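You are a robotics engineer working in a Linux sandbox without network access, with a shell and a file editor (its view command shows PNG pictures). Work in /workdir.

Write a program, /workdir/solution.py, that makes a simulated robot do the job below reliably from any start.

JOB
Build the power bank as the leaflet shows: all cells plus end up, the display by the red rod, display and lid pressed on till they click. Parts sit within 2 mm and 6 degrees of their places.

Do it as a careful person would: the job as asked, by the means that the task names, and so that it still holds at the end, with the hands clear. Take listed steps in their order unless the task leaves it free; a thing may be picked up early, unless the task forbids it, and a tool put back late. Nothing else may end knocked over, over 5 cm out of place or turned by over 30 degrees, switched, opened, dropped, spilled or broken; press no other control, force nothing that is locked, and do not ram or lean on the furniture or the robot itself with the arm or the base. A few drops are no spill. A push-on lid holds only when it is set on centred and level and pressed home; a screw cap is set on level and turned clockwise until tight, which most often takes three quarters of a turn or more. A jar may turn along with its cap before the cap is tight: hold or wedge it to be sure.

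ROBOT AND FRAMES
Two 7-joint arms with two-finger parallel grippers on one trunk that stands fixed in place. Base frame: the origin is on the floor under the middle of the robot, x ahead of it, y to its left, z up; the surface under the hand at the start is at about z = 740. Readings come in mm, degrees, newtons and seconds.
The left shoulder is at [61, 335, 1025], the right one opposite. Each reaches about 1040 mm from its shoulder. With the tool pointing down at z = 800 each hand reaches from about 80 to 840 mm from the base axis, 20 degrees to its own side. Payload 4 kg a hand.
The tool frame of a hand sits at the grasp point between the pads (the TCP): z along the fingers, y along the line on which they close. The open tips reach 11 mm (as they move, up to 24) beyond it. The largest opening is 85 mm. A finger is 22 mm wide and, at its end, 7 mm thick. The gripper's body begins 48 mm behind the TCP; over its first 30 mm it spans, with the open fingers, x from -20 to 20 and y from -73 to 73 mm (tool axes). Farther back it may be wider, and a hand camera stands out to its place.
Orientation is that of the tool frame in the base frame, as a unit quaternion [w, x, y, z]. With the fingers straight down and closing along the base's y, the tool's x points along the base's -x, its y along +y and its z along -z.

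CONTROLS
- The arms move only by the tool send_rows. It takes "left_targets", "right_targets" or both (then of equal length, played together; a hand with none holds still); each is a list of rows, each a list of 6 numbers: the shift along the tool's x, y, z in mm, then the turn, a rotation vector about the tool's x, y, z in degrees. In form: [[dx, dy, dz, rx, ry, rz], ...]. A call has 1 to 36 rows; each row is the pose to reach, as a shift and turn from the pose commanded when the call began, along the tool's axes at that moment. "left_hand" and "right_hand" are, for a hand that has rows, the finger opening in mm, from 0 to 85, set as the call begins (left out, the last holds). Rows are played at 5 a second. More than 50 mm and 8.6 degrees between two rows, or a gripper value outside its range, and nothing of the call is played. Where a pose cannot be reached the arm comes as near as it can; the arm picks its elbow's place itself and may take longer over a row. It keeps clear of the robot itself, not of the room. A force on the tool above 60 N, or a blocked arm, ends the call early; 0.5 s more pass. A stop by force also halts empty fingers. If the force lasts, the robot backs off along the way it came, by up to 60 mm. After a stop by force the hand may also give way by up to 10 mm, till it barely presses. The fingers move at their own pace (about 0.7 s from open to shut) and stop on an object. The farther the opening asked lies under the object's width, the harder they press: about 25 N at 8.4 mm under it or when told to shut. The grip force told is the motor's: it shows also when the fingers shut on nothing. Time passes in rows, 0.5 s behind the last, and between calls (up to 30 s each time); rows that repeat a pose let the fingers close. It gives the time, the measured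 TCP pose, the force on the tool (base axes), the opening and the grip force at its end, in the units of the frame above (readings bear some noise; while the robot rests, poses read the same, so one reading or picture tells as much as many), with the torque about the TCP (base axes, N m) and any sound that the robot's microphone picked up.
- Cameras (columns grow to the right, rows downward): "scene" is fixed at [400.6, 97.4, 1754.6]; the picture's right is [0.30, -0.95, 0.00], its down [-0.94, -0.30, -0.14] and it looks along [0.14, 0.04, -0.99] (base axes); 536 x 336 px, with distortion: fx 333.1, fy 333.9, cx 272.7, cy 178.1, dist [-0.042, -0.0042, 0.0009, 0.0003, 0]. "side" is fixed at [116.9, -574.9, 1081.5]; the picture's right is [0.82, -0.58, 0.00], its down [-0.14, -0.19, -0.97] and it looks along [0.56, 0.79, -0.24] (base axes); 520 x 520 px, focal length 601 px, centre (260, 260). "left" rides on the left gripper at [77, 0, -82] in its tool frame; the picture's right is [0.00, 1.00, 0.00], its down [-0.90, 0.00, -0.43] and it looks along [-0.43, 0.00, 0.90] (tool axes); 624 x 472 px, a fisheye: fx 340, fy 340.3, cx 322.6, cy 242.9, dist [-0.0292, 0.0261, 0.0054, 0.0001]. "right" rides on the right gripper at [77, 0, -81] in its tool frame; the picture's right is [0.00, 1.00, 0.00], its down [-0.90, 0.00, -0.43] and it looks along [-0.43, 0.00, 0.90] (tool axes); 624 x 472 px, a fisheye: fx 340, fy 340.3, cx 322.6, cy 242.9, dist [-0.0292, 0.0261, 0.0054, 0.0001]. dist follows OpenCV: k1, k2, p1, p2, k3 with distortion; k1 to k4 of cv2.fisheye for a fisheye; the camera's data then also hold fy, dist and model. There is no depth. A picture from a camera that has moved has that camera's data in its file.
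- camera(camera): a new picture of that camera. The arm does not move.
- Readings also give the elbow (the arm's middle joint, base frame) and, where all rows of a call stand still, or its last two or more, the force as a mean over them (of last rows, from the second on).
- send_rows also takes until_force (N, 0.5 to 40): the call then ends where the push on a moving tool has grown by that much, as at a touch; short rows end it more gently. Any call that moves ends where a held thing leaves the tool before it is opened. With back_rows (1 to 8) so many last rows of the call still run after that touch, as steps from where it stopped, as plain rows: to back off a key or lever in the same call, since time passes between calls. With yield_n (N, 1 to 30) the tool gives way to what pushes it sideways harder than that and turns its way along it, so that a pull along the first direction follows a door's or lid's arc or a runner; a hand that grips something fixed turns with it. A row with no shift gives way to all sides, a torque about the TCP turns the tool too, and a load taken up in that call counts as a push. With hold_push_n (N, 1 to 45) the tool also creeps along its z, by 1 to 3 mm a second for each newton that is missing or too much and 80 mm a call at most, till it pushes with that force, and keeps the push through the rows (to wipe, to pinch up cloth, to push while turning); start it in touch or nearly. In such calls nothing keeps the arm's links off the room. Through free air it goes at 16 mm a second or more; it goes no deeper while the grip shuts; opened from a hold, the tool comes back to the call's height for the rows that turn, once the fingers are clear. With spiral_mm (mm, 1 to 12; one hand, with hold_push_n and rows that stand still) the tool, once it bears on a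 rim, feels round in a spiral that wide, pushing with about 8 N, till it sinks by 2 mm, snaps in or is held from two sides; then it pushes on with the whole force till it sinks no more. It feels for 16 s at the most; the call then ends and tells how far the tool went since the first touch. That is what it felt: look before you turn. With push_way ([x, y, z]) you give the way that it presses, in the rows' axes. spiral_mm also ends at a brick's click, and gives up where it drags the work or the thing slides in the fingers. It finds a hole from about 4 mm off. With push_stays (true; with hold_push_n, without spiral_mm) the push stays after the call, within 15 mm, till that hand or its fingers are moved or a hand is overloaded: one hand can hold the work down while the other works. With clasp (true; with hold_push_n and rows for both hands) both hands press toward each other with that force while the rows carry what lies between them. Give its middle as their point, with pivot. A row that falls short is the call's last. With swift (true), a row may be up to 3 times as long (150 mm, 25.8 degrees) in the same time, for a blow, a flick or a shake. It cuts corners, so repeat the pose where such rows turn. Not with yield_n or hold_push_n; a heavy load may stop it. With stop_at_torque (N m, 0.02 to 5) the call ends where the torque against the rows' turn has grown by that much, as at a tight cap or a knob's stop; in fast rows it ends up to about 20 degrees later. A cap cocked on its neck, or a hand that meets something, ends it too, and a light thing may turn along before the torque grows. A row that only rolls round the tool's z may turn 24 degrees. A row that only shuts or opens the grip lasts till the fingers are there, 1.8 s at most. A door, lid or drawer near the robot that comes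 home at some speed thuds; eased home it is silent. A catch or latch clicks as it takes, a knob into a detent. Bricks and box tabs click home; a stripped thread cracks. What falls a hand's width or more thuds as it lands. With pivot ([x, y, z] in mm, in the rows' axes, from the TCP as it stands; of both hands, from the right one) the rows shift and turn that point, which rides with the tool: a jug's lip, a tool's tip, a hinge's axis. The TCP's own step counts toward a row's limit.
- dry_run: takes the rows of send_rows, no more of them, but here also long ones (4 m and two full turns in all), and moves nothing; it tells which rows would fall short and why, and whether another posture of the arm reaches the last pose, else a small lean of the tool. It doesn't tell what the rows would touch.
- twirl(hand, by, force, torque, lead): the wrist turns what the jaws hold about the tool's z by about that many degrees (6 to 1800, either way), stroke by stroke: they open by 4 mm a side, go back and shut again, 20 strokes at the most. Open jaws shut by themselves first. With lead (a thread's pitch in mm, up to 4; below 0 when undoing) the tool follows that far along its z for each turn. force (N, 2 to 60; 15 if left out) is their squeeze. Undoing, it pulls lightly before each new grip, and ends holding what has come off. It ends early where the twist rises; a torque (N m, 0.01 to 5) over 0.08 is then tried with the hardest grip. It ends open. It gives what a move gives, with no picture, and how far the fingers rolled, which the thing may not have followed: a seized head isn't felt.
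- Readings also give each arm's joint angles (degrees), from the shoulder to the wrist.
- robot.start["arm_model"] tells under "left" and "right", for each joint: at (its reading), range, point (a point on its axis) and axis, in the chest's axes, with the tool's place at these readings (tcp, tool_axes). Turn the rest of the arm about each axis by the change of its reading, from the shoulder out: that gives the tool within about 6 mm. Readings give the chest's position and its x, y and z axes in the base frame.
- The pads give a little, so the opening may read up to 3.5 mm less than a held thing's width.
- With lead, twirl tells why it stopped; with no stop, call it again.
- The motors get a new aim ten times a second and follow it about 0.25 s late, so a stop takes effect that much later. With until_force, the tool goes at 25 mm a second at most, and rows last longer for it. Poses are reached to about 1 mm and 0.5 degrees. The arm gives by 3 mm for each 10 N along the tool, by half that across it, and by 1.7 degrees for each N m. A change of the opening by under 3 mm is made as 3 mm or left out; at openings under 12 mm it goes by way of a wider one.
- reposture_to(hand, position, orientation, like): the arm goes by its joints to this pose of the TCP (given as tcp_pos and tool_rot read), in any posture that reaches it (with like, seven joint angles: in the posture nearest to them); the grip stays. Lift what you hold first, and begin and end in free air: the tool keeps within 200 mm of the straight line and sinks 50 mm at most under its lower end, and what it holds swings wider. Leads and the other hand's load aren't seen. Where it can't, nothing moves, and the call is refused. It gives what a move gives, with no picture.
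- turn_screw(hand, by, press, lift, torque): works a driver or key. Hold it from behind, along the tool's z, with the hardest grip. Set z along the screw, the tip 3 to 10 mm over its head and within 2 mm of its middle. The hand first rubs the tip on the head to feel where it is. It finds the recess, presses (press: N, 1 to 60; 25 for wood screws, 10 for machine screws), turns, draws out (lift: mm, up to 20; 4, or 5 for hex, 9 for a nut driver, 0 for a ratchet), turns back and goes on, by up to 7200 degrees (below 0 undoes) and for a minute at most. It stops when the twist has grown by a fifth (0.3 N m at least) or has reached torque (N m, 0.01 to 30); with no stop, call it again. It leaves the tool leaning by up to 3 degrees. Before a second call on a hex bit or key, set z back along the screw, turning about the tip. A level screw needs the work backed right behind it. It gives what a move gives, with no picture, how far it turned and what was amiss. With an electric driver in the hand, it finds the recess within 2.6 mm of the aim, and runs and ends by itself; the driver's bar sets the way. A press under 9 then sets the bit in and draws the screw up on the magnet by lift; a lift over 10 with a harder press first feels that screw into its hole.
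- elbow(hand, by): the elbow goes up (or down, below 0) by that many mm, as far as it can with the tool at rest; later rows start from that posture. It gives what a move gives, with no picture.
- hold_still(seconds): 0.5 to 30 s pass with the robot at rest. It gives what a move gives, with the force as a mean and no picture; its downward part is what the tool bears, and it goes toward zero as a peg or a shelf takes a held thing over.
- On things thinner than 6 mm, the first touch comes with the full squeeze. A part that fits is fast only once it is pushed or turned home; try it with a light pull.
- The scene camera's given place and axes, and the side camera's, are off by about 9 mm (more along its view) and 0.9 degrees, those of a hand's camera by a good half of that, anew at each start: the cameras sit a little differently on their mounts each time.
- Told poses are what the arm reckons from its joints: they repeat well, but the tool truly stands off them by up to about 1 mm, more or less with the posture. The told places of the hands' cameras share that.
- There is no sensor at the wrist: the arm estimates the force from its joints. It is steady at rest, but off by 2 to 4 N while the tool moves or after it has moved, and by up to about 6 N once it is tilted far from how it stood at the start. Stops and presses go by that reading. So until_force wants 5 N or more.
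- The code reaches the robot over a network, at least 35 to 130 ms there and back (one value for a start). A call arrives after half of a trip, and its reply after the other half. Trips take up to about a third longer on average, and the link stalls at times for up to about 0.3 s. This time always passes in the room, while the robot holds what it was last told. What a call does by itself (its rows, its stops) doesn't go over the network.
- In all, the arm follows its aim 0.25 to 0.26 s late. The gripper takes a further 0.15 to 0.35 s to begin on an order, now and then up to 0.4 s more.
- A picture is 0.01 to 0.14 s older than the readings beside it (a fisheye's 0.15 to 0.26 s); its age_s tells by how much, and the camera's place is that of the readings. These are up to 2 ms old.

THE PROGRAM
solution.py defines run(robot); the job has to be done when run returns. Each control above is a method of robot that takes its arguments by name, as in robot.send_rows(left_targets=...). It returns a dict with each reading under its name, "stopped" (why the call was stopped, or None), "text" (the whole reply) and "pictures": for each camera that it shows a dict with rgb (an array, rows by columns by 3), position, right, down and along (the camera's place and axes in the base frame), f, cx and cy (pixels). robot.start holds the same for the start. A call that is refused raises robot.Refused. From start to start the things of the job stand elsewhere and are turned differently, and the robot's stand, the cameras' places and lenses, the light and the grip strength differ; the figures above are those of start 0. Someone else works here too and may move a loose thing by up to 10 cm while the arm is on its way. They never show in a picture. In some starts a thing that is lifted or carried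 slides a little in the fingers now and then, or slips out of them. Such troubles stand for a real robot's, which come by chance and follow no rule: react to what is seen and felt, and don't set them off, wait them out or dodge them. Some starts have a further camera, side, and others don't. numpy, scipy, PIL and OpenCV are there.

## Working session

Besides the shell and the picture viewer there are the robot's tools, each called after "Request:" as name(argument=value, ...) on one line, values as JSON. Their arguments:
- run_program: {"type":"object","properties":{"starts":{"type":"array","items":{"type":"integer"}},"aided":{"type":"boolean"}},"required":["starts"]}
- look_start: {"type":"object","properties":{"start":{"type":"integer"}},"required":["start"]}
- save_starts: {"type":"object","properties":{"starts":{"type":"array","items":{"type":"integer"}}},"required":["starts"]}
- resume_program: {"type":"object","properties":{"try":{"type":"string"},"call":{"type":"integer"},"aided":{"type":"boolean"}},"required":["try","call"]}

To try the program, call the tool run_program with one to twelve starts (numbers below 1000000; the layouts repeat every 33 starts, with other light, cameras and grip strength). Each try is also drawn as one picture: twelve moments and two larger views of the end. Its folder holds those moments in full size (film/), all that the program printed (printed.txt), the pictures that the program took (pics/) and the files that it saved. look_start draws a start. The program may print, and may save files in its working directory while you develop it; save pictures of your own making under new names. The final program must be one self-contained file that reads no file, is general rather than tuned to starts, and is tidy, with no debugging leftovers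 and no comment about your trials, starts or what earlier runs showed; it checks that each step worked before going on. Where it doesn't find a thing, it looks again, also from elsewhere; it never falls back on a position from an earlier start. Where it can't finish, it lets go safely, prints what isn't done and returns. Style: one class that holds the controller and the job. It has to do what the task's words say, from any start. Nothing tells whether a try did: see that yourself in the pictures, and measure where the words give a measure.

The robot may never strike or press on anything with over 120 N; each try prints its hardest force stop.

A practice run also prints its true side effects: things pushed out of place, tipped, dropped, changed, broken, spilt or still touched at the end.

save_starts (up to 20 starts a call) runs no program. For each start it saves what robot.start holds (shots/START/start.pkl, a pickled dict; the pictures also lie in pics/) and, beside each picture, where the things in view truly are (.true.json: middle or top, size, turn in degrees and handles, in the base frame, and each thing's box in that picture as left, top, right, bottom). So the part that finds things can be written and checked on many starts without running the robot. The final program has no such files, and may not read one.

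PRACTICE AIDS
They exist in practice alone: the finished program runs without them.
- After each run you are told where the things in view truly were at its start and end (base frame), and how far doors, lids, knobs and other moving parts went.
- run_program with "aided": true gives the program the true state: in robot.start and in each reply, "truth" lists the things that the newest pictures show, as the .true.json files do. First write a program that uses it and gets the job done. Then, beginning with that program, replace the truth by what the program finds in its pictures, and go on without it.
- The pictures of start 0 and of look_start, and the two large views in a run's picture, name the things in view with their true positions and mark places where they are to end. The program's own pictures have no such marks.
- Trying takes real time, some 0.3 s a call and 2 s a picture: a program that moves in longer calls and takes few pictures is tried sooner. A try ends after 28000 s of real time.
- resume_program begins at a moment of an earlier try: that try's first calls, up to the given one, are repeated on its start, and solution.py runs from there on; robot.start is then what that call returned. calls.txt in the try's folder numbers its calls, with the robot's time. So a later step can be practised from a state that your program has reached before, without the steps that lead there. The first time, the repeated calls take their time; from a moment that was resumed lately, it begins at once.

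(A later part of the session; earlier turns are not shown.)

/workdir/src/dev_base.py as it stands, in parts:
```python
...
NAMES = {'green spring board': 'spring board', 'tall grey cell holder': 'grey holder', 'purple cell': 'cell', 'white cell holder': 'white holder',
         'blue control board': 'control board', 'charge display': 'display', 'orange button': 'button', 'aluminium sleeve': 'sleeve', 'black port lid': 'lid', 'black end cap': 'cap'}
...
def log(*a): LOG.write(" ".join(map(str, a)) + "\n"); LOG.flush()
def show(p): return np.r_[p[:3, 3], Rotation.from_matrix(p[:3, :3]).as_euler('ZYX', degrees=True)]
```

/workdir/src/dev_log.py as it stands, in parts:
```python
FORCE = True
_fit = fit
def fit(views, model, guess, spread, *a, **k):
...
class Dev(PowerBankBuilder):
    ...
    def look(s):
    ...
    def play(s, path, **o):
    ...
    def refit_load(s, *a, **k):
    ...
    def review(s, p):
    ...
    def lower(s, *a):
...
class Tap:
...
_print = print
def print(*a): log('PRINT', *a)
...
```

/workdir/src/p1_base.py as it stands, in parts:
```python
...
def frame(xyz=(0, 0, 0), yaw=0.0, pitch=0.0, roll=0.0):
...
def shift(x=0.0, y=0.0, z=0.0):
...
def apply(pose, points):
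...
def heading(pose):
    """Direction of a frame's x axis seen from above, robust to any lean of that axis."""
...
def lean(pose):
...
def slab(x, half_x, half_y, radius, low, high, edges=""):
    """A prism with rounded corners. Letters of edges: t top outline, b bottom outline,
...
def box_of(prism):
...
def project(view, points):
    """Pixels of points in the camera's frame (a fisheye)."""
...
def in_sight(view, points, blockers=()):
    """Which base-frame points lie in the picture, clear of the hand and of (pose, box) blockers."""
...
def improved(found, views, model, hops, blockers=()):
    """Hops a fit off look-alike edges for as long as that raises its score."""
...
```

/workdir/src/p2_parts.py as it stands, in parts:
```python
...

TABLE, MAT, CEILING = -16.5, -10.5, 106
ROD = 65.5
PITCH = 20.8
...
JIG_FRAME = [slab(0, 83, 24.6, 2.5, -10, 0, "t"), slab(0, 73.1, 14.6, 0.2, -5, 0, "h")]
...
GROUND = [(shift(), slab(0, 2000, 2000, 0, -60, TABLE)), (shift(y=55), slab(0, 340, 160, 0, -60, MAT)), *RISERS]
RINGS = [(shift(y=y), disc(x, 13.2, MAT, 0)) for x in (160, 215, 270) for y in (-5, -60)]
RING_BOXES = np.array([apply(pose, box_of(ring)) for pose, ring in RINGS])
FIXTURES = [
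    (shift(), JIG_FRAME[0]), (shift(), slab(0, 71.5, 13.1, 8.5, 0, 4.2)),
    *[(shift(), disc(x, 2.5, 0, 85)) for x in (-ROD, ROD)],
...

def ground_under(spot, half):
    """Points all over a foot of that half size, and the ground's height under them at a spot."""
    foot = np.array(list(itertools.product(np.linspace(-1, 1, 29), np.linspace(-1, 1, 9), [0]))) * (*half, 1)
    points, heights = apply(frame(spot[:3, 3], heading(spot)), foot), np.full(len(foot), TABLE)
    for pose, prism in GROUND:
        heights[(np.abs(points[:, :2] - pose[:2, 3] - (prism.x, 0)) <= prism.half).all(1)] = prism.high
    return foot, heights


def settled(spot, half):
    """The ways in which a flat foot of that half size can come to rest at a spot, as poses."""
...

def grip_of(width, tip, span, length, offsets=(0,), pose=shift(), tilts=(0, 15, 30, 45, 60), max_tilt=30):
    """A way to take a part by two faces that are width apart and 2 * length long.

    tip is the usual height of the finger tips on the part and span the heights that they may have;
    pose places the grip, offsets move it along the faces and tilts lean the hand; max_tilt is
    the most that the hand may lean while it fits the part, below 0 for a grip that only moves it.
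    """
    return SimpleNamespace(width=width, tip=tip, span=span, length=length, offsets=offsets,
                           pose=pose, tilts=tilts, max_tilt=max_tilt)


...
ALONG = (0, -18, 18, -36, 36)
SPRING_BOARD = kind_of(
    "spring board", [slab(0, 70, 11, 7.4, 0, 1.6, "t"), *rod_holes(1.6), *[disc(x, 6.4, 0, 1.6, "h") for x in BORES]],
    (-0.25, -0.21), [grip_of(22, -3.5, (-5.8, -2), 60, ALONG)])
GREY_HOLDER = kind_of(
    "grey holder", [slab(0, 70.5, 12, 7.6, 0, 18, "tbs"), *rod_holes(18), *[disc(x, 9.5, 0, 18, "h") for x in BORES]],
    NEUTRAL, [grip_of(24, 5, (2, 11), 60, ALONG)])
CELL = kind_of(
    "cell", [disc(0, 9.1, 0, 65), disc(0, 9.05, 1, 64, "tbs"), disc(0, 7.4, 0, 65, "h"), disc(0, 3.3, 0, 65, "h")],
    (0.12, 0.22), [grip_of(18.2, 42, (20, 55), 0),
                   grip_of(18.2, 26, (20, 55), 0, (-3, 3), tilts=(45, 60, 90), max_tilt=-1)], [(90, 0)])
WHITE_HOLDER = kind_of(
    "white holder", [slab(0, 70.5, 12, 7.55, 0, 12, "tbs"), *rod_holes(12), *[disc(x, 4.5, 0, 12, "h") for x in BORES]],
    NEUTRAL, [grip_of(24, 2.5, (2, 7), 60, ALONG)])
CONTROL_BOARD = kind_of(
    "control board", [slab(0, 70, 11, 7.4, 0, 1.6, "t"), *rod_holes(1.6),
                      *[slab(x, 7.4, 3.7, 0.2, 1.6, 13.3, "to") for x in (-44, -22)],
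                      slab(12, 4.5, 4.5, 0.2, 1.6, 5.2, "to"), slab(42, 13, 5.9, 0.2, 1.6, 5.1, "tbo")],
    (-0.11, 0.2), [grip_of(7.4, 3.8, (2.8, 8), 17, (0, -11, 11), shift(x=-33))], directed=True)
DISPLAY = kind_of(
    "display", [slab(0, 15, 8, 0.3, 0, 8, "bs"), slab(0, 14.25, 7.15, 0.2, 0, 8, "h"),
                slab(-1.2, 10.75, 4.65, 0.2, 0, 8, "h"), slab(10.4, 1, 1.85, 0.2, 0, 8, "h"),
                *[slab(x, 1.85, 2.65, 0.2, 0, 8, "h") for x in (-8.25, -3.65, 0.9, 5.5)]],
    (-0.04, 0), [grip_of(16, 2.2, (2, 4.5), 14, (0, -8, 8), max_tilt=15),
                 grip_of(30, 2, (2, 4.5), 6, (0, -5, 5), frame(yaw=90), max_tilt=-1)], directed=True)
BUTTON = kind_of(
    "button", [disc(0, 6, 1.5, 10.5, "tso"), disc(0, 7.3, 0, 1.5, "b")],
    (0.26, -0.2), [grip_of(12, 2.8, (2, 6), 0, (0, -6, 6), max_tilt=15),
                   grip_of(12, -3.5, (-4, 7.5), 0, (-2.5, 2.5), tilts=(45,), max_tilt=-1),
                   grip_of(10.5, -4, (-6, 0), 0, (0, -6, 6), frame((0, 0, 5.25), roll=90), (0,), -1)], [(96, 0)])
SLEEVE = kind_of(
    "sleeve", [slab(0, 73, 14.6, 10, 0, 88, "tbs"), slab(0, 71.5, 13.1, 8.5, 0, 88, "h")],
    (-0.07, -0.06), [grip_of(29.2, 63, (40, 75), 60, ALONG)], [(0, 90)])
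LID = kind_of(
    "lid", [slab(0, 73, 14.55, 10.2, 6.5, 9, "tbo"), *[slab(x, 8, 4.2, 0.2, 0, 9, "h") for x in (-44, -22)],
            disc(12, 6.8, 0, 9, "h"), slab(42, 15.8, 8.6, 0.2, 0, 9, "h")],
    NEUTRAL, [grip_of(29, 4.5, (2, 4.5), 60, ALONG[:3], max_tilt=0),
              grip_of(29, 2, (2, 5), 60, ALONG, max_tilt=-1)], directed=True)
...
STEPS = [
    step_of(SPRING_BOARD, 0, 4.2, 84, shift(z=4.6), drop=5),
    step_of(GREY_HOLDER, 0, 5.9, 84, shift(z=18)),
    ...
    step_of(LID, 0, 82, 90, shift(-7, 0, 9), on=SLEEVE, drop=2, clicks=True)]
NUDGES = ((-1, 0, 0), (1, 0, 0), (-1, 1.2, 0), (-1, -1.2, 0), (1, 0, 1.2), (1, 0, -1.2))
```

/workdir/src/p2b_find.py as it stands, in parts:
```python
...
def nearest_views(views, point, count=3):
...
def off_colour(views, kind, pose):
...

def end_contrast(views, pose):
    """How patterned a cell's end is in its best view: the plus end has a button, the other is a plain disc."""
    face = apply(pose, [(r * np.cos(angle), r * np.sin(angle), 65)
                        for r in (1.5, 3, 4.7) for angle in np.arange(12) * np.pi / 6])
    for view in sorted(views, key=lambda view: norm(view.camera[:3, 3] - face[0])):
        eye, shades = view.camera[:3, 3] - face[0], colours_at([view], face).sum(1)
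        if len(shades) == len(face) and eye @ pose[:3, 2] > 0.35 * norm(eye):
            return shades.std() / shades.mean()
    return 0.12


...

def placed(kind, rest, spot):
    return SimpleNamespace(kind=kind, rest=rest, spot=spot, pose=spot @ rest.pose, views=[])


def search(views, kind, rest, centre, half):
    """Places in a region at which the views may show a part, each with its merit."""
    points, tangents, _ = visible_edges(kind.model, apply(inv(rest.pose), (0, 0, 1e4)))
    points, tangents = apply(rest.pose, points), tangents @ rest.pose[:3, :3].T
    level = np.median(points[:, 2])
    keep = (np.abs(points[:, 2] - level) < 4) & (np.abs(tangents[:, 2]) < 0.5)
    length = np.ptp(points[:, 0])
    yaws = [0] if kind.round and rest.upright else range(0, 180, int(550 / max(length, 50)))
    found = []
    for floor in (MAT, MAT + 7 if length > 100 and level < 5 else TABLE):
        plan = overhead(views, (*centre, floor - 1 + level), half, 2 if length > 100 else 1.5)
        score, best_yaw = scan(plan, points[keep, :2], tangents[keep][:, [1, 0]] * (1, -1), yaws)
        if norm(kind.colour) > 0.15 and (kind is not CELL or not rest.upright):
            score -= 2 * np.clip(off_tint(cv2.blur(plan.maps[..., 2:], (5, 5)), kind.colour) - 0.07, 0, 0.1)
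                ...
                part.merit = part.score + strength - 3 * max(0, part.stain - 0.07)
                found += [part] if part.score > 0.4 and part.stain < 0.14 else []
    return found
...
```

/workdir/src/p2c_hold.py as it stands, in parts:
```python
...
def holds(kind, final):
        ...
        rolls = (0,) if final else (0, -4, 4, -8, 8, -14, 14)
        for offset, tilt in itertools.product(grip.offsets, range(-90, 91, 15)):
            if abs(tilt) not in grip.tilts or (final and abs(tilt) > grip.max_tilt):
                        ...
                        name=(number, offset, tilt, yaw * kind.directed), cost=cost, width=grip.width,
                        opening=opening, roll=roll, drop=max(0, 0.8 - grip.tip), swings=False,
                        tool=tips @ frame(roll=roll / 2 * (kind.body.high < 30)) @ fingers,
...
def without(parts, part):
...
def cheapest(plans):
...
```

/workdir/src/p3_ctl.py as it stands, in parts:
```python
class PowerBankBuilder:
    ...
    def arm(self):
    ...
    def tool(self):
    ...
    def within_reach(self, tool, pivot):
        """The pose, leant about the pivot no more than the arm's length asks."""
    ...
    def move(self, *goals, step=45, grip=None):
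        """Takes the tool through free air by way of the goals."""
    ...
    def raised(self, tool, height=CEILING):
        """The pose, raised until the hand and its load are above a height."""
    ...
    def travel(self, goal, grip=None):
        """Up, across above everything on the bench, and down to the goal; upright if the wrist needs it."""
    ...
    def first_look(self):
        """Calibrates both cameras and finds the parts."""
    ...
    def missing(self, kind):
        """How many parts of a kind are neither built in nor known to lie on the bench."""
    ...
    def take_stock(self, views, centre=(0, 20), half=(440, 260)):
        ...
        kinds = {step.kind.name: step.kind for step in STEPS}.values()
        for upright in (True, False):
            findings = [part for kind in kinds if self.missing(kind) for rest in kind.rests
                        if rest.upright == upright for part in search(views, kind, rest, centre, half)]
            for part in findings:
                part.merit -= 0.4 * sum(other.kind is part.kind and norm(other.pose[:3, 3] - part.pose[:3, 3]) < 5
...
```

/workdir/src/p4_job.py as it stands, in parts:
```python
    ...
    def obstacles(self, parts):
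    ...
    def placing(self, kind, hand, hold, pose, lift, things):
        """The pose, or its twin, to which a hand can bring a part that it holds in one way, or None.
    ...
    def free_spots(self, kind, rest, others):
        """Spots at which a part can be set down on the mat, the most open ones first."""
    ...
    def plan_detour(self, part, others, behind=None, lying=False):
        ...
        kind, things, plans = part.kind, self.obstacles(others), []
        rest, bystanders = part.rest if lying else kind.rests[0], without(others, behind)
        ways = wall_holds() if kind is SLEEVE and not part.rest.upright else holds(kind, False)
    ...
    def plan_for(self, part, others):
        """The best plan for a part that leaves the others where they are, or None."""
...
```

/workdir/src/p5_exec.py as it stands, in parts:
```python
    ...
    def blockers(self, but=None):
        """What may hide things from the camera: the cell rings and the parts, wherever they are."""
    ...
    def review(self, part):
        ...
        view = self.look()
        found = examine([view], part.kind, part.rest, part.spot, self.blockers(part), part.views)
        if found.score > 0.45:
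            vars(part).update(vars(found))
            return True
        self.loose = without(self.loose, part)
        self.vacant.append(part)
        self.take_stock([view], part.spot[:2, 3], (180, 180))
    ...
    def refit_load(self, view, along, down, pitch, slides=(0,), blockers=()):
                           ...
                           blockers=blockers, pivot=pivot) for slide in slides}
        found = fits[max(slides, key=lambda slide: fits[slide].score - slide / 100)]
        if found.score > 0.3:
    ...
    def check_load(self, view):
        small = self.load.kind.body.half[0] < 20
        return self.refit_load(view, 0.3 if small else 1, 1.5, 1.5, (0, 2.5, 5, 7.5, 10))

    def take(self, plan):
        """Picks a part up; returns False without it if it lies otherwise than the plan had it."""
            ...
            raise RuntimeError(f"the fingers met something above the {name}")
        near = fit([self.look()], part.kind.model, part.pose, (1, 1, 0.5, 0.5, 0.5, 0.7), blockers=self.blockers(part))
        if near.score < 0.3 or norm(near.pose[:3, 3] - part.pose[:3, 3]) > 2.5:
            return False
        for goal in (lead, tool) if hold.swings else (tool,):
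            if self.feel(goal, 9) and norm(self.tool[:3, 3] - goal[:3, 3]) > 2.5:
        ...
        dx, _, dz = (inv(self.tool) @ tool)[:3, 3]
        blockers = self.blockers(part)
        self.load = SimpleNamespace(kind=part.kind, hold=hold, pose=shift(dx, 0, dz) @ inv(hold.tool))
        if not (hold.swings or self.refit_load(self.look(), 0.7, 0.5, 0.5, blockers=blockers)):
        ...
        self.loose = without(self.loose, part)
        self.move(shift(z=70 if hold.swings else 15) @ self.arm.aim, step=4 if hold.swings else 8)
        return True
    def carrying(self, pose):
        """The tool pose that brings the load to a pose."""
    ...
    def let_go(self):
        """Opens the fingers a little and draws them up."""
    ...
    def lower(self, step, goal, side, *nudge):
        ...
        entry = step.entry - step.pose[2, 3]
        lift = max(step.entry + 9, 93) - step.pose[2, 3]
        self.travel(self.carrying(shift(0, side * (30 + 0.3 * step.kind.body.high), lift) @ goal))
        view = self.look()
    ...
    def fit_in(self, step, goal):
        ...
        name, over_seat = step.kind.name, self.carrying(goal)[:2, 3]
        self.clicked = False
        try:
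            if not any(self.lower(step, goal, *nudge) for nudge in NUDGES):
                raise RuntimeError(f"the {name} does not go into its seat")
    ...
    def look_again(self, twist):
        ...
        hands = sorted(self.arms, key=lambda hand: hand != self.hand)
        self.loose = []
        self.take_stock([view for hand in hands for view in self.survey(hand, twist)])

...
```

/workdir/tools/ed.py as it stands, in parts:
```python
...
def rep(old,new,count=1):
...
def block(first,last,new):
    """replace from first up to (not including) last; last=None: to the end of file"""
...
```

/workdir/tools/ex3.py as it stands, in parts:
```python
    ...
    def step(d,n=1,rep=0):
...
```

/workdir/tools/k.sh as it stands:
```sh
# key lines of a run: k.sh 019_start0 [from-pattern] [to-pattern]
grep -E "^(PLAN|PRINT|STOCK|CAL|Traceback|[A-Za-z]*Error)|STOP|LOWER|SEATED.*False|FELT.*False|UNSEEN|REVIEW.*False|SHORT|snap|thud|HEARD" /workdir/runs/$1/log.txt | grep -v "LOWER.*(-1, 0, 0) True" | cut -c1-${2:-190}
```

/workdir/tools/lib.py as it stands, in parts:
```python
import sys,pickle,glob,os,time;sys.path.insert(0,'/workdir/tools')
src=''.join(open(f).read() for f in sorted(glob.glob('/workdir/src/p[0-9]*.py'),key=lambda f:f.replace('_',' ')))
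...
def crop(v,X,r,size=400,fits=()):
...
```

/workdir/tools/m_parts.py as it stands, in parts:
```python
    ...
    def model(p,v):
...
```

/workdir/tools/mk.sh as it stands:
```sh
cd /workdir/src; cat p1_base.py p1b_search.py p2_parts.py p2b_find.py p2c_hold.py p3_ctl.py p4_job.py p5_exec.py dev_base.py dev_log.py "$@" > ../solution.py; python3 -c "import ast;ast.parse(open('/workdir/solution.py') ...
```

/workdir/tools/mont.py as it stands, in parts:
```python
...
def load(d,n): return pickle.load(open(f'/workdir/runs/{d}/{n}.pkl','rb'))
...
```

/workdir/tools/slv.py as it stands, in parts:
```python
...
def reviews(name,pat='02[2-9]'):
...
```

View /workdir/view/a.png

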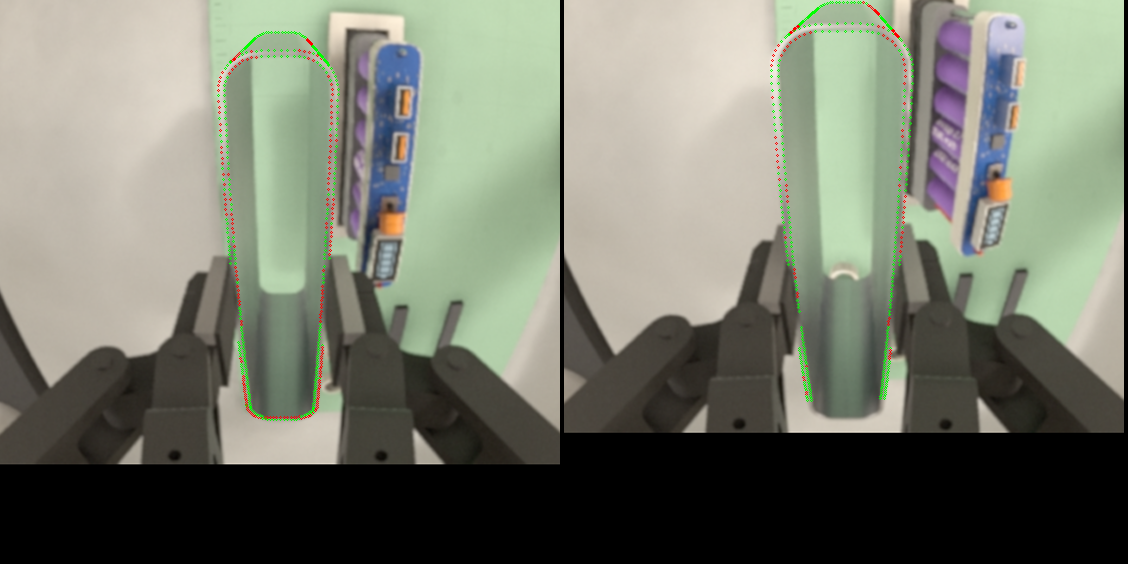

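```bash
cd /workdir; cat > /tmp/e1.py <<'E'
import sys; sys.path.insert(0,'/workdir/tools')
from ed import *
rep('FORCE = True','FORCE = False')
block('def end_contrast(', 'def placed(', '''def shades(view, points):
    """Brightness at a grid of base-frame points."""
    pixels = project(view, apply(inv(view.camera), points)).astype(np.float32)
    return cv2.remap(view.image, pixels, None, cv2.INTER_LINEAR).sum(-1)


def cell_reversed(views, pose, blockers):
    """Whether the nearest view of an end has a cell the other way round: only the plus end has a button."""
    face = np.array([(r * np.cos(angle), r * np.sin(angle), 1)
                     for r in (1.2, 2.4, 3.2, 4, 4.8) for angle in np.arange(16) * np.pi / 8])
    for view in views:
        eye = apply(inv(pose), view.camera[:3, 3])
        end = 65 * (eye[2] > 32)
        points = apply(pose, face * (1, 1, end))
        seen = in_sight(view, points, [(shift(), MAT_BOXES), *blockers])
        if abs(eye[2] - 32.5) - 32.5 > 0.4 * norm(eye - (0, 0, end)) and seen.mean() > 0.5:
            shade = shades(view, points[None, seen])[0]
            pattern = shade - face[seen] @ np.linalg.lstsq(face[seen], shade, rcond=None)[0]
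            return (pattern.std() > 0.06 * shade.mean()) != (end > 0)
    return False


def display_reversed(views, pose):
    """Whether the battery sign on the display's face fits the views better the other way round."""
    grid = np.stack([*np.meshgrid(np.linspace(-16, 16, 129), np.linspace(-7, 7, 57)), np.full((57, 129), 8)], -1)
    marks = [(1, prism) for prism in DISPLAY.model.prisms[2:]] + [(-1, slab(-1.2, 9.9, 3.8, 0, 0, 8))]
    sign = sum(weight * (np.abs(grid[..., :2] - (prism.x, 0)) < prism.half).all(-1) for weight, prism in marks)
    sign = cv2.GaussianBlur(sign.astype(np.float32), (0, 0), 2)[5:-5, 12:-12]
    forward, backward = (sum(cv2.matchTemplate(shades(view, apply(pose, grid)), way, cv2.TM_CCOEFF_NORMED).max()
                             for view in views) for way in (sign, sign[:, ::-1].copy()))
    return backward > forward


def looks_reversed(views, kind, pose, blockers):
    """Whether a part whose outline tells nothing of its ends lies the other way round."""
    views = nearest_views(views, apply(pose, box_of(kind.body).mean(0)), len(views))
    if kind is CELL:
        return cell_reversed(views, pose, blockers)
    return kind is DISPLAY and display_reversed(views[:3], pose)


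def examine(views, kind, rest, spot, blockers=SCREENS, earlier=()):
    """The part that rests about at a spot, tried at each turn that may look alike."""
    axes = np.abs(rest.pose[:3, :3].T)
    stubby = kind is BUTTON and not rest.upright
    hops = [axes @ (1.5, 0, 0), axes @ (0, 1.5, 0)] + [(PITCH, 0, 0)] * kind.repeating

    def best_of(grounds):
        fits = [fit(views, kind.model, ground @ rest.pose,
                    np.r_[axes @ (3, 3, 1.2), axes @ (4, 1.5, 3)] if lean(ground) > 0.5 else
                    np.r_[axes @ (3, 3, 0.4), axes @ (0.5, 0.3, 12 if stubby else 3)],
                    (6, 4, 3, 3, 2, 2), blockers) for ground in grounds]
        return improved(max(fits, key=lambda found: found.score), views, kind.model, hops, blockers)

    best = best_of(ground for turn in range(0, 360, 30 if stubby else 180 if kind.directed else 360)
                   for ground in settled(spot @ frame(yaw=turn), rest.foot))
    seen_in = [*views, *earlier]
    if looks_reversed(seen_in, kind, best.pose, blockers):
        pose = best.pose @ (frame((0, 0, 65), roll=180) if kind is CELL else frame(yaw=180))
        rest = min(kind.rests, key=lambda other: abs(other.pose[2, 2] - pose[2, 2]))
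        best = best_of([pose @ inv(rest.pose)])
    return SimpleNamespace(kind=kind, rest=rest, spot=best.pose @ inv(rest.pose), pose=best.pose, views=seen_in,
                           score=best.score, stain=off_colour(views, kind, best.pose))


''')
rep('''FIXTURES = [
    (shift(), JIG_FRAME[0])''','''MAT_BOXES = np.array([apply(pose, box_of(prism)) + [[-1], [1]] for pose, prism in GROUND[1:]])
SIGN = shift(y=209), slab(0, 40, 9, 0, MAT, 23)
LEAFLET = frame((0, 236, TABLE), roll=-28) @ shift(y=10), slab(-12, 252, 10, 0, 0, 320)
CHARGER = shift(y=98), slab(-525, 150, 45, 0, TABLE, 20)
CABLES = shift(y=-45), slab(-550, 152, 68, 0, TABLE, -11)
SCREENS = [(LEAFLET[0], box_of(LEAFLET[1]))]
FIXTURES = [
    (shift(), JIG_FRAME[0])''')
block('    *RINGS,\n','def ground_under','''    *RINGS, SIGN, LEAFLET, CHARGER, CABLES]


''')
rep('''tilts=(45, 60, 90), max_tilt=-1)], [(90, 0)])''','''tilts=(45, 60, 90, 135), max_tilt=-1)],
    [(90, 0), (0, 180)])''')
rep('range(-90, 91, 15)','range(-135, 136, 15)')
rep('rest, bystanders = part.rest if lying else kind.rests[0], without(others, behind)','rest, bystanders = kind.rests[lying], without(others, behind)')
rep('''        for upright in (True, False):
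            findings = [part for kind in kinds if self.missing(kind) for rest in kind.rests
                        if rest.upright == upright for part in search(views, kind, rest, centre, half)]
''','''        for usual in (True, False):
            findings = [part for kind in kinds if self.missing(kind) for rest in kind.rests[:2]
                        if (rest.upright or kind is BUTTON) == usual
                        for part in search(views, kind, rest, centre, half)]
''')
rep('part.stain < 0.14','part.stain < 0.16')
rep('''        found = examine([view], part.kind, part.rest, part.spot, self.blockers(part), part.views)
        if found.score > 0.45:''','''        found = max((examine([view], part.kind, rest, part.spot, self.blockers(part), part.views)
                     for rest in (BUTTON.rests if part.kind is BUTTON else [part.rest])),
                    key=lambda found: found.score + 0.05 * (found.rest is part.rest))
        if found.score > 0.38 and found.stain < 0.16:''')
rep('fits[slide].score - slide / 100','fits[slide].score - slide / 300')
rep('''        small = self.load.kind.body.half[0] < 20
        return self.refit_load(view, 0.3 if small else 1, 1.5, 1.5, (0, 2.5, 5, 7.5, 10))''','''        body = self.load.kind.body
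        slides = np.arange(0, min(body.high + 5, 26), 2.5)
        return self.refit_load(view, 0.3 if body.half[0] < 20 else 1, 1.5, 1.5, slides)''')
rep('''        near = fit([self.look()], part.kind.model, part.pose, (1, 1, 0.5, 0.5, 0.5, 0.7), blockers=self.blockers(part))
        if near.score < 0.3 or norm(near.pose[:3, 3] - part.pose[:3, 3]) > 2.5:
            return False
''','''        view, blockers = self.look(), self.blockers(part)
        near = fit([view], part.kind.model, part.pose, (1, 1, 0.5, 0.5, 0.5, 0.7), blockers=blockers)
        if (near.score < 0.3 or norm(near.pose[:3, 3] - part.pose[:3, 3]) > 2.5
                or looks_reversed([view], part.kind, near.pose, blockers)):
            self.review(part)
            return False
''')
rep('''        blockers = self.blockers(part)
        self.load =''','''        self.load =''')
rep('''        lift = max(step.entry + 9, 93) - step.pose[2, 3]
        self.travel(self.carrying(shift(0, side * (30 + 0.3 * step.kind.body.high), lift) @ goal))''','''        lift = max(step.entry + 9 + 0.15 * step.kind.body.high, 93) - step.pose[2, 3]
        self.travel(self.carrying(shift(0, side * (38 + 0.22 * step.kind.body.high), lift) @ goal))''')
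rep('''        self.clicked = False
        try:
            if not any(self.lower(step, goal, *nudge) for nudge in NUDGES):''','''        near_side = np.copysign(1, self.tool[1, 3])
        self.clicked = False
        try:
            if not any(self.lower(step, goal, side * near_side, *nudge) for side, *nudge in NUDGES):''')
rep('NUDGES = ((-1, 0, 0), (1, 0, 0), (-1, 1.2, 0), (-1, -1.2, 0), (1, 0, 1.2), (1, 0, -1.2))','NUDGES = ((1, 0, 0), (-1, 0, 0), (-1, 1.2, 0), (-1, -1.2, 0), (1, 0, 1.2), (1, 0, -1.2))')
rep('''            self.loose = []
            raise RuntimeError(f"there is no way''','''            self.vacant += [part for part in self.loose if part.kind is step.kind]
            self.loose = []
            raise RuntimeError(f"there is no way''')
rep('shift(z=4.6), drop=5','shift(z=5.2), drop=5')
rep('TABLE, MAT, CEILING = -16.5, -10.5, 106','TABLE, MAT, CEILING = -16.5, -10.5, 110')
E
python3 /tmp/e1.py; sed -i 's/LOWER.\*(-1, 0, 0) True/LOWER.*0, 0) True/' tools/k.sh; cd tools;  export OMP_NUM_THREADS=1 OPENBLAS_NUM_THREADS=1
python3 - <<'E'
from slv import *
for run,n,p in reviews('display'):
    v=lv(run,n);out=[]
    for t in (0,180):
        f=examine([v],DISPLAY,DISPLAY.rests[0],p@frame(yaw=t));out.append(f'{show(f.pose)[:4]} {f.score:.2f}')
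    print(run,n,out)
for run,n,p in reviews('button'):
    v=lv(run,n);print(run,n,[f'{show(f.spot)[:4]} {f.score:.2f}' for f in (examine([v],BUTTON,r,frame((*p[:2,3],0))) for r in BUTTON.rests)])
for run,n,p in reviews('cell'):
    if p[2,2]<.5 or n==74:
        v=lv(run,n);r=CELL.rests[0 if p[2,2]>.5 else 1];f=examine([v],CELL,r,p@inv(r.pose));print(run,n,p[:3,2],f.pose[:3,2],show(f.spot),f.score)
E
python3 stock.py 027_start8 027_start32 020_start6 027_start1 027_start29
```

```text
022_start13 73 ['[269.64 148.49 -10.5  -28.45] 0.66', '[269.64 148.49 -10.5  -28.45] 0.66']
022_start2 79 ['[245.06 163.1  -10.53  -0.04] 0.62', '[245.06 163.1  -10.53  -0.04] 0.62']
027_start1 89 ['[268.49 200.24 -10.54 131.83] 0.69', '[268.49 200.24 -10.54 131.83] 0.69']
027_start1 93 ['[  0.17  98.98 -10.52  90.66] 0.47', '[  0.17  98.98 -10.52  90.66] 0.47']
027_start29 74 ['[312.72 118.83 -10.53 174.81] 0.50', '[312.72 118.83 -10.53 174.81] 0.50']
027_start29 78 ['[ 91.03 -71.69 -10.52 -44.84] 0.57', '[ 91.03 -71.69 -10.52 -44.84] 0.57']
027_start29 79 ['[ 90.82 -71.57 -10.53 -44.97] 0.61', '[ 90.82 -71.57 -10.53 -44.97] 0.61']
027_start32 74 ['[244.5  163.04 -10.51  -0.31] 0.63', '[244.5  163.04 -10.51  -0.31] 0.63']
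027_start8 91 ['[245.19 163.16 -10.53   0.37] 0.57', '[245.19 163.16 -10.53   0.37] 0.57']
022_start13 78 ['[309.78  20.87 -10.52  -0.  ] 0.77', '[309.58  21.81 -10.45 -34.7 ] 0.48']
027_start1 97 ['[ 39.81 133.59 -10.51  -0.  ] 0.59', '[ 39.47 133.74 -10.47 -89.83] 0.48']
027_start29 83 ['[ 63.6  146.33 -10.5   -0.  ] 0.61', '[ 64.61 144.71 -10.34 151.67] 0.49']
027_start32 78 ['[350.85 147.71 -16.5    0.  ] 0.56', '[350.5  147.45 -16.48   0.38] 0.57']
027_start32 80 ['[351.16 147.94 -16.5   -0.  ] 0.65', '[350.42 147.65 -16.45  -0.19] 0.64']
027_start32 82 ['[351.33 148.34 -16.5    0.  ] 0.63', '[350.98 148.52 -16.47  -6.03] 0.60']
027_start32 85 ['[349.31 148.33 -16.49   0.  ] 0.64', '[349.38 148.43 -16.51 -14.67] 0.58']
027_start32 88 ['[347.23 150.21 -16.5    0.  ] 0.54', '[ 348.09  150.48  -16.42 -124.49] 0.64']
027_start32 90 ['[346.63 147.97 -16.5   -0.  ] 0.38', '[347.   153.42 -16.33 -26.49] 0.51']
027_start32 91 ['[348.16 155.71 -16.5    0.  ] 0.54', '[347.94 155.96 -16.51 -21.43] 0.62']
027_start32 94 ['[347.86 154.64 -16.5    0.  ] 0.61', '[347.51 155.22 -16.47 -21.37] 0.66']
022_start2 54 [0.04 1.   0.  ] [-0.04 -1.    0.  ] [ 136.54 -151.04  -16.52  -92.45   -0.     -0.  ] 0.7073312682356654
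022_start2 55 [-0.04 -1.   -0.  ] [-0.04 -1.   -0.  ] [ 136.45 -150.39  -16.56  -92.28    0.04   -0.  ] 0.7354132194786478
022_start2 56 [ 0.04  1.   -0.  ] [-0.04 -1.   -0.  ] [ 136.37 -151.01  -16.58  -92.42    0.02   -0.  ] 0.697445613450371
022_start2 57 [-0.04 -1.   -0.  ] [-0.04 -1.    0.  ] [ 136.24 -150.42  -16.51  -92.42   -0.      0.  ] 0.7863743602298081
022_start2 58 [ 0.04  1.   -0.  ] [-0.04 -1.   -0.  ] [ 136.33 -151.16  -16.59  -92.37    0.     -0.  ] 0.6986342335869997
022_start2 59 [-0.04 -1.   -0.  ] [-0.04 -1.   -0.  ] [ 136.14 -150.55  -16.55  -92.27    0.04   -0.  ] 0.7500027804224466
022_start2 60 [-0.04 -1.   -0.  ] [-0.04 -1.   -0.  ] [ 136.33 -151.05  -16.53  -92.41    0.     -0.  ] 0.665299074611654
027_start1 70 [-1.   -0.01 -0.  ] [1.   0.01 0.  ] [371.69 -36.99 -16.49   0.32  -0.06   0.  ] 0.5586488510066129
027_start1 74 [-0.   -0.01  1.  ] [ 0.    0.01 -1.  ] [-182.69  100.13  -10.59   -0.     -0.15    0.37] 0.7067705910506745
027_start29 54 [-0.1  -0.99  0.  ] [-0.11 -0.99 -0.  ] [  69.24 -147.22  -16.51  -96.08    0.     -0.  ] 0.7422403397325887
027_start29 55 [-0.1  -0.99  0.  ] [-0.1  -0.99  0.  ] [  68.83 -148.74  -16.55  -95.81   -0.02    0.  ] 0.7018664057993192
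027_start32 54 [-0.01 -1.    0.  ] [-0.01 -1.   -0.  ] [ 126.75 -153.71  -16.57  -90.68    0.04   -0.  ] 0.650432207624935
027_start32 55 [-0.01 -1.    0.  ] [-0.01 -1.    0.  ] [ 126.23 -154.73  -16.51  -90.74   -0.03    0.  ] 0.7299700053353231
027_start8 45s 
027_start32 42s sleeve sc0.50 st0.02 | spring board sc0.78 st0.12
020_start6 37s spring board sc0.72 st0.11
027_start1 49s sleeve sc0.47 st0.03
027_start29 49s 
```

```bash
cd /workdir/tools;  export OMP_NUM_THREADS=1 OPENBLAS_NUM_THREADS=1
python3 - <<'E'
from slv import *
ims=[]
for run,n,xy,k in (('027_start32',78,(350.5,147.5),1),('027_start32',79,(350.5,147.5),1),('027_start32',81,(350.5,147.5),1),('027_start32',86,(349.4,148.4),1),('027_start32',95,(347.5,155),1),('027_start1',97,(39.8,133.6),0),('027_start1',98,(39.8,133.6),0),('027_start29',84,(63.6,146.3),0)):
    v=lv(run,n);F=[examine([v],BUTTON,r,frame((*xy,0))) for r in BUTTON.rests];print(n,[f'{show(f.spot)[:4]} {f.score:.2f}' for f in F])
    f=fit([v],BUTTON.model,F[k].pose,(1,1,1,1,1,1));X=apply(f.pose,(0,0,5))
    ims.append(crop(v,X,5000/norm(v.camera[:3,3]-X),290,[f]))
grid(ims,4,'a')
E
```

```text
78 ['[350.85 147.73 -16.49   0.  ] 0.56', '[350.47 147.44 -16.51   0.61] 0.56']
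79 ['[351.97 148.47 -16.49   0.  ] 0.43', '[350.29 147.98 -16.49   0.29] 0.48']
81 ['[351.33 148.33 -16.5   -0.  ] 0.45', '[350.85 147.88 -16.52  -1.98] 0.61']
86 ['[349.75 148.49 -16.5    0.  ] 0.41', '[350.2  147.83 -16.43  85.56] 0.39']
95 ['[348.2  154.38 -16.49   0.  ] 0.41', '[347.29 155.64 -16.5  -19.95] 0.57']
97 ['[ 39.82 133.56 -10.51  -0.  ] 0.57', '[ 41.35 133.96 -10.39 146.32] 0.49']
98 ['[ 40.48 133.61 -10.52  -0.  ] 0.43', '[  41.29  134.26  -10.42 -148.95] 0.36']
84 ['[ 64.48 145.19 -10.53  -0.  ] 0.57', '[ 64.62 145.12 -10.57  27.1 ] 0.46']
```

View /workdir/view/a.png

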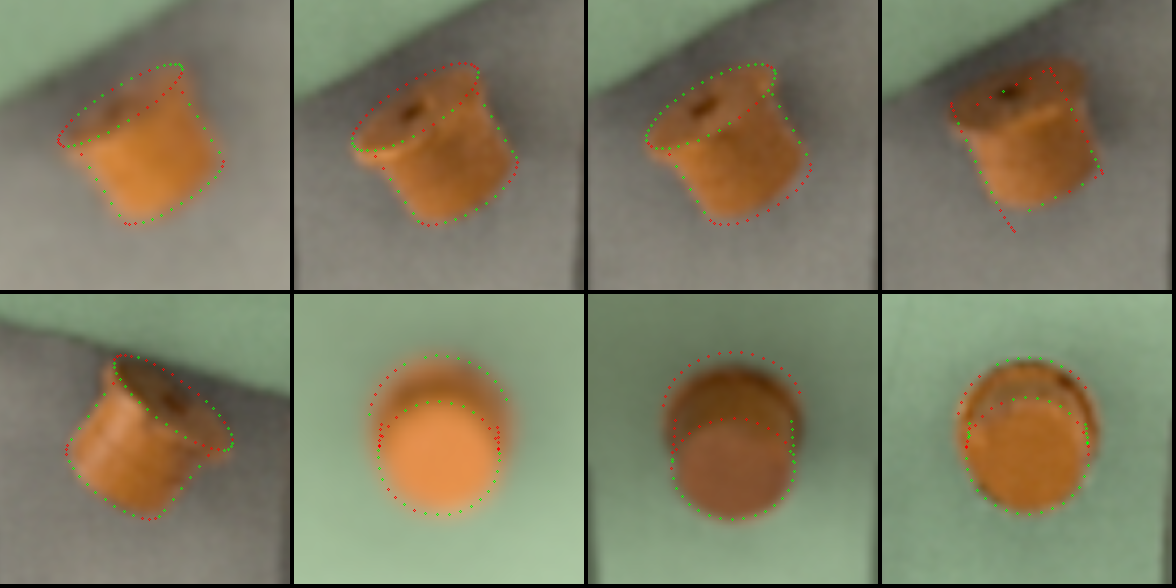

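```bash
cd /workdir; cat > /tmp/e2.py <<'E'
import sys; sys.path.insert(0,'/workdir/tools')
from ed import *
rep('''        found = max((examine([view], part.kind, rest, part.spot, self.blockers(part), part.views)
                     for rest in (BUTTON.rests if part.kind is BUTTON else [part.rest])),
                    key=lambda found: found.score + 0.05 * (found.rest is part.rest))
''','''        found = examine([view], part.kind, part.rest, part.spot, self.blockers(part), part.views)
''')
rep('''    best = best_of(ground for turn in range(0, 360, 30 if stubby else 180 if kind.directed else 360)
                   for ground in settled(spot @ frame(yaw=turn), rest.foot))''','''    turns = range(0, 360, 30 if stubby and not earlier else 180 if kind.directed else 360)
    best = best_of(ground for turn in turns for ground in settled(spot @ frame(yaw=turn), rest.foot))''')
rep('''        self.loose = without(self.loose, part)
        self.move(shift(z=70''','''        self.move(shift(z=70''')
rep('''        for goal in (lead, tool) if hold.swings else (tool,):''','''        self.loose = without(self.loose, part)
        for goal in (lead, tool) if hold.swings else (shift(z=-hold.press) @ tool,):''')
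rep('''drop=max(0, 0.8 - grip.tip), swings=False,''','''drop=max(0, 0.8 - grip.tip), press=grip.press, swings=False,''')
rep('''pose=shift(), tilts=(0, 15, 30, 45, 60), max_tilt=30):''','''pose=shift(), tilts=(0, 15, 30, 45, 60), max_tilt=30, press=0):''')
rep('''below 0 for a grip that only moves it.
''','''below 0 for a grip that only moves it;
    press is how much lower the hand aims, so that the finger tips bear on the ground.
''')
rep('''pose=pose, tilts=tilts, max_tilt=max_tilt)''','''pose=pose, tilts=tilts, max_tilt=max_tilt, press=press)''')
rep('''[grip_of(22, -3.5, (-5.8, -2), 60, ALONG)])''','''[grip_of(22, -3.5, (-5.8, -2), 60, ALONG), grip_of(22, 0.5, (0.5, 0.6), 60, ALONG, tilts=(0,), press=2)])''')
E
python3 /tmp/e2.py
cat > src/dev_drop.py <<'E'
class Drop(Dev):
    def truth_of(s):
        out=[];back=inv(s.arm.origin)
        for t in s.robot.r.camera(camera='scene').get('truth') or []:
            if t['name'] in NAMES: out.append((NAMES[t['name']],apply(back,t['centre']).round(),t['tilt'],t['foot_top_z']))
        return out
    def build(s):
        s.first_look()
        for kind in (SPRING_BOARD,GREY_HOLDER,WHITE_HOLDER,CONTROL_BOARD,DISPLAY,BUTTON,LID,CELL,CELL,SLEEVE):
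          try:
            parts=[p for p in s.loose if p.kind is kind]
            plan=cheapest(s.plan_for(p,without(s.loose,p)) for p in parts[:2])
            if not plan or not s.take(plan): log('DROP skip',kind.name);continue
            spot=s.free_spots(kind,kind.rests[0],s.loose)[0]
            g=s.placing(kind,s.hand,plan.hold,spot,15,s.obstacles([]))
            g=s.raised(s.carrying(spot if g is None else g));way=np.r_[np.random.randn(2),0];way*=100/norm(way)
            s.travel(shift(*-way)@g);s.load=None
            n=int(200/STEP);path=[shift(*(way*(2*k/n-1)))@g for k in range(1,n+1)]
            s.play([s.within_reach(p,p[:3,3]) for p in path],**{s.hand+'_hand':min(85,s.opening+20)})
            s.robot.hold_still(seconds=2);s.travel(s.arm.park)
            T=sorted([t for t in s.truth_of() if t[0]==kind.name],key=lambda t:norm(t[1][:2]-spot[:2,3]))
            log('DROP',STEP,kind.name,spot[:2,3],way[:2].round(),[t for t in T if t[2]>1][:2] or T[:1])
            s.loose.append(placed(kind,kind.rests[0],frame((*T[0][1][:2],MAT),heading(spot)))) if T else 0
          except RuntimeError as e: log('DROP err',kind.name,e);s.load=None;s.let_go()
def run(robot):
    global STEP
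    np.random.seed(int(abs(robot.start['left_tcp_pos'][0])*10));STEP=(45,22)[int(robot.start['left_tcp_pos'][0]*10)%2]
    try: Drop(Tap(robot)).build()
    except Exception:
        import traceback; log(traceback.format_exc()); _print(traceback.format_exc().splitlines()[-1][:150])
E
bash tools/mk.sh dev_drop.py
```

```text
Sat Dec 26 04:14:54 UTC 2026
```

Request:
run_program(starts=[99,105,110,115], aided=true)

```text
start 99: the program ran to its end; ended at 467 s after 250 calls; force stops 0; side effects: none; picture: runs/028_start99/film.png
truly, at the start (base frame, mm): green spring board middle [680.0, -85.0, 755.0], turned -90.0 degrees; tall grey cell holder middle [742.0, 414.0, 755.0], turned 160.0 degrees; purple cell middle [468.0, -30.0, 778.0], turned 18.0 degrees; purple cell middle [510.0, -85.0, 778.0], turned -90.0 degrees; purple cell middle [508.0, -174.0, 778.0], turned -111.0 degrees; purple cell middle [565.0, -30.0, 778.0], turned -90.0 degrees; purple cell middle [565.0, -85.0, 778.0], turned -90.0 degrees; purple cell middle [565.0, -140.0, 778.0], turned -90.0 degrees; white cell holder middle [580.0, 345.0, 752.0], turned -90.0 degrees; blue control board middle [673.0, 40.0, 753.0], turned 159.0 degrees; orange button middle [645.0, 91.0, 751.0], turned 166.0 degrees; aluminium sleeve middle [730.0, 292.0, 790.0], turned -133.0 degrees; charge display middle [760.0, -113.0, 750.0], turned 109.0 degrees; black port lid middle [482.0, 420.0, 750.0], turned -23.0 degrees; black end cap middle [570.0, 130.0, 795.0], turned -90.0 degrees; green job board middle [625.0, 130.0, 759.0], turned -90.0 degrees
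truly, at the end (base frame, mm): green spring board middle [541.0, 185.0, 755.0], turned -90.0 degrees; tall grey cell holder middle [672.0, 443.0, 755.0], turned 45.0 degrees; purple cell middle [468.0, -30.0, 778.0], turned 18.0 degrees; purple cell middle [510.0, -85.0, 778.0], turned -90.0 degrees; purple cell middle [508.0, -174.0, 778.0], turned -111.0 degrees; purple cell middle [481.0, 330.0, 778.0], turned 47.0 degrees; purple cell middle [565.0, -85.0, 778.0], turned -90.0 degrees; purple cell middle [719.0, 168.0, 755.0], turned 147.0 degrees; white cell holder middle [702.0, 343.0, 752.0], turned 45.0 degrees; blue control board middle [714.0, 73.0, 753.0], turned 40.0 degrees; orange button middle [645.0, 191.0, 751.0], turned -43.0 degrees; aluminium sleeve middle [535.0, 72.0, 789.0], turned 88.0 degrees; charge display middle [451.0, 286.0, 744.0], turned -62.0 degrees; black port lid middle [591.0, 358.0, 750.0], turned -90.0 degrees; white usb lead middle [487.0, 603.0, 742.0]; white wide usb plug middle [466.0, 698.0, 744.0], turned 0.0 degrees

start 105: the program ran to its end; ended at 144 s after 77 calls; force stops 0; side effects: pb springs is still touched; picture: runs/028_start105/film.png
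truly, at the start (base frame, mm): green spring board middle [680.0, -85.0, 755.0], turned -90.0 degrees; tall grey cell holder middle [719.0, 274.0, 755.0], turned 45.0 degrees; purple cell middle [519.0, -9.0, 778.0], turned 46.0 degrees; purple cell middle [519.0, -118.0, 778.0], turned -67.0 degrees; purple cell middle [424.0, -201.0, 772.0], turned 88.0 degrees; purple cell middle [565.0, -30.0, 778.0], turned -90.0 degrees; purple cell middle [565.0, -85.0, 778.0], turned -90.0 degrees; purple cell middle [565.0, -140.0, 778.0], turned -90.0 degrees; white cell holder middle [580.0, 345.0, 752.0], turned -90.0 degrees; blue control board middle [613.0, 38.0, 753.0], turned 93.0 degrees; orange button middle [751.0, 99.0, 751.0], turned 64.0 degrees; aluminium sleeve middle [761.0, 391.0, 790.0], turned 17.0 degrees; charge display middle [733.0, -115.0, 750.0], turned -90.0 degrees; black port lid middle [474.0, 354.0, 750.0], turned 24.0 degrees; black end cap middle [570.0, 130.0, 795.0], turned -90.0 degrees; green job board middle [625.0, 130.0, 759.0], turned -90.0 degrees
truly, at the end (base frame, mm): green spring board middle [431.0, 205.0, 872.0], turned -90.0 degrees; tall grey cell holder middle [719.0, 274.0, 755.0], turned 45.0 degrees; purple cell middle [519.0, -9.0, 778.0], turned 46.0 degrees; purple cell middle [519.0, -118.0, 778.0], turned -67.0 degrees; purple cell middle [424.0, -201.0, 772.0], turned 88.0 degrees; purple cell middle [565.0, -30.0, 778.0], turned -90.0 degrees; purple cell middle [565.0, -85.0, 778.0], turned -90.0 degrees; purple cell middle [565.0, -140.0, 778.0], turned -90.0 degrees; white cell holder middle [580.0, 345.0, 752.0], turned -90.0 degrees; blue control board middle [613.0, 38.0, 753.0], turned 93.0 degrees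; orange button middle [751.0, 99.0, 751.0], turned 64.0 degrees; aluminium sleeve middle [761.0, 391.0, 790.0], turned 17.0 degrees; charge display middle [733.0, -115.0, 750.0], turned -90.0 degrees; black port lid middle [474.0, 354.0, 750.0], turned 24.0 degrees; black end cap middle [570.0, 130.0, 795.0], turned -90.0 degrees; green job board middle [625.0, 130.0, 759.0], turned -90.0 degrees
Refused: row 1 steps farther than a row can; nothing moved

start 110: the program ran to its end; ended at 408 s after 221 calls; force stops 0; side effects: none; picture: runs/028_start110/film.png
truly, at the start (base frame, mm): green spring board middle [680.0, -85.0, 755.0], turned -90.0 degrees; tall grey cell holder middle [673.0, 225.0, 755.0], turned 179.0 degrees; purple cell middle [541.0, 29.0, 778.0], turned -165.0 degrees; purple cell middle [515.0, -62.0, 778.0], turned 118.0 degrees; purple cell middle [510.0, -140.0, 778.0], turned -90.0 degrees; purple cell middle [565.0, -30.0, 778.0], turned -90.0 degrees; purple cell middle [565.0, -85.0, 778.0], turned -90.0 degrees; purple cell middle [565.0, -140.0, 778.0], turned -90.0 degrees; white cell holder middle [582.0, 388.0, 752.0], turned -95.0 degrees; blue control board middle [629.0, -149.0, 758.0], turned -85.0 degrees; orange button middle [776.0, -197.0, 751.0], turned 139.0 degrees; aluminium sleeve middle [673.0, 403.0, 790.0], turned 113.0 degrees; charge display middle [733.0, -115.0, 750.0], turned -90.0 degrees; black port lid middle [476.0, 357.0, 750.0], turned 117.0 degrees; black end cap middle [570.0, 130.0, 795.0], turned -90.0 degrees; green job board middle [625.0, 130.0, 759.0], turned -90.0 degrees
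truly, at the end (base frame, mm): green spring board middle [748.0, 30.0, 748.0], turned 50.0 degrees; tall grey cell holder middle [633.0, 115.0, 755.0], turned -89.0 degrees; purple cell middle [761.0, 448.0, 755.0], turned -67.0 degrees; purple cell middle [515.0, -62.0, 778.0], turned 118.0 degrees; purple cell middle [638.0, 386.0, 755.0], turned 19.0 degrees; purple cell middle [565.0, -30.0, 778.0], turned -90.0 degrees; purple cell middle [565.0, -85.0, 778.0], turned -90.0 degrees; purple cell middle [565.0, -140.0, 778.0], turned -90.0 degrees; white cell holder middle [529.0, 400.0, 752.0], turned -100.0 degrees; blue control board middle [704.0, 280.0, 753.0], turned -50.0 degrees; orange button middle [776.0, -197.0, 751.0], turned 139.0 degrees; aluminium sleeve middle [666.0, 240.0, 761.0], turned -47.0 degrees; charge display middle [659.0, 106.0, 750.0], turned -92.0 degrees; black port lid middle [750.0, 277.0, 750.0], turned -44.0 degrees; white usb lead middle [487.0, 603.0, 742.0]; white wide usb plug middle [466.0, 698.0, 744.0], turned 0.0 degrees

start 115: the program ran to its end; ended at 436 s after 231 calls; force stops 0; side effects: none; picture: runs/028_start115/film.png
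truly, at the start (base frame, mm): green spring board middle [680.0, -85.0, 755.0], turned -90.0 degrees; tall grey cell holder middle [634.0, 242.0, 755.0], turned -83.0 degrees; purple cell middle [471.0, -18.0, 778.0], turned 42.0 degrees; purple cell middle [510.0, -85.0, 778.0], turned -90.0 degrees; purple cell middle [522.0, -234.0, 772.0], turned -68.0 degrees; purple cell middle [565.0, -30.0, 778.0], turned -90.0 degrees; purple cell middle [565.0, -85.0, 778.0], turned -90.0 degrees; purple cell middle [565.0, -140.0, 778.0], turned -90.0 degrees; white cell holder middle [580.0, 345.0, 752.0], turned -90.0 degrees; blue control board middle [626.0, -13.0, 758.0], turned 79.0 degrees; orange button middle [657.0, -189.0, 751.0], turned -130.0 degrees; aluminium sleeve middle [707.0, 385.0, 790.0], turned -91.0 degrees; charge display middle [733.0, -115.0, 750.0], turned -90.0 degrees; black port lid middle [471.0, 352.0, 750.0], turned -124.0 degrees; black end cap middle [570.0, 130.0, 795.0], turned -90.0 degrees; green job board middle [625.0, 130.0, 759.0], turned -90.0 degrees
truly, at the end (base frame, mm): green spring board middle [499.0, 72.0, 748.0], turned -88.0 degrees; tall grey cell holder middle [586.0, 352.0, 767.0], turned -90.0 degrees; purple cell middle [510.0, 199.0, 778.0], turned -169.0 degrees; purple cell middle [510.0, -85.0, 778.0], turned -90.0 degrees; purple cell middle [522.0, -234.0, 772.0], turned -68.0 degrees; purple cell middle [553.0, 248.0, 778.0], turned 45.0 degrees; purple cell middle [565.0, -85.0, 778.0], turned -90.0 degrees; purple cell middle [565.0, -140.0, 778.0], turned -90.0 degrees; white cell holder middle [580.0, 345.0, 752.0], turned -90.0 degrees; blue control board middle [690.0, 198.0, 753.0], turned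 -98.0 degrees; orange button middle [646.0, 70.0, 751.0], turned 65.0 degrees; aluminium sleeve middle [826.0, 370.0, 788.0], turned 55.0 degrees; charge display middle [670.0, -19.0, 750.0], turned -90.0 degrees; black port lid middle [541.0, 387.0, 750.0], turned -82.0 degrees; white usb lead middle [487.0, 603.0, 742.0]; white wide usb plug middle [466.0, 698.0, 744.0], turned 0.0 degrees
```

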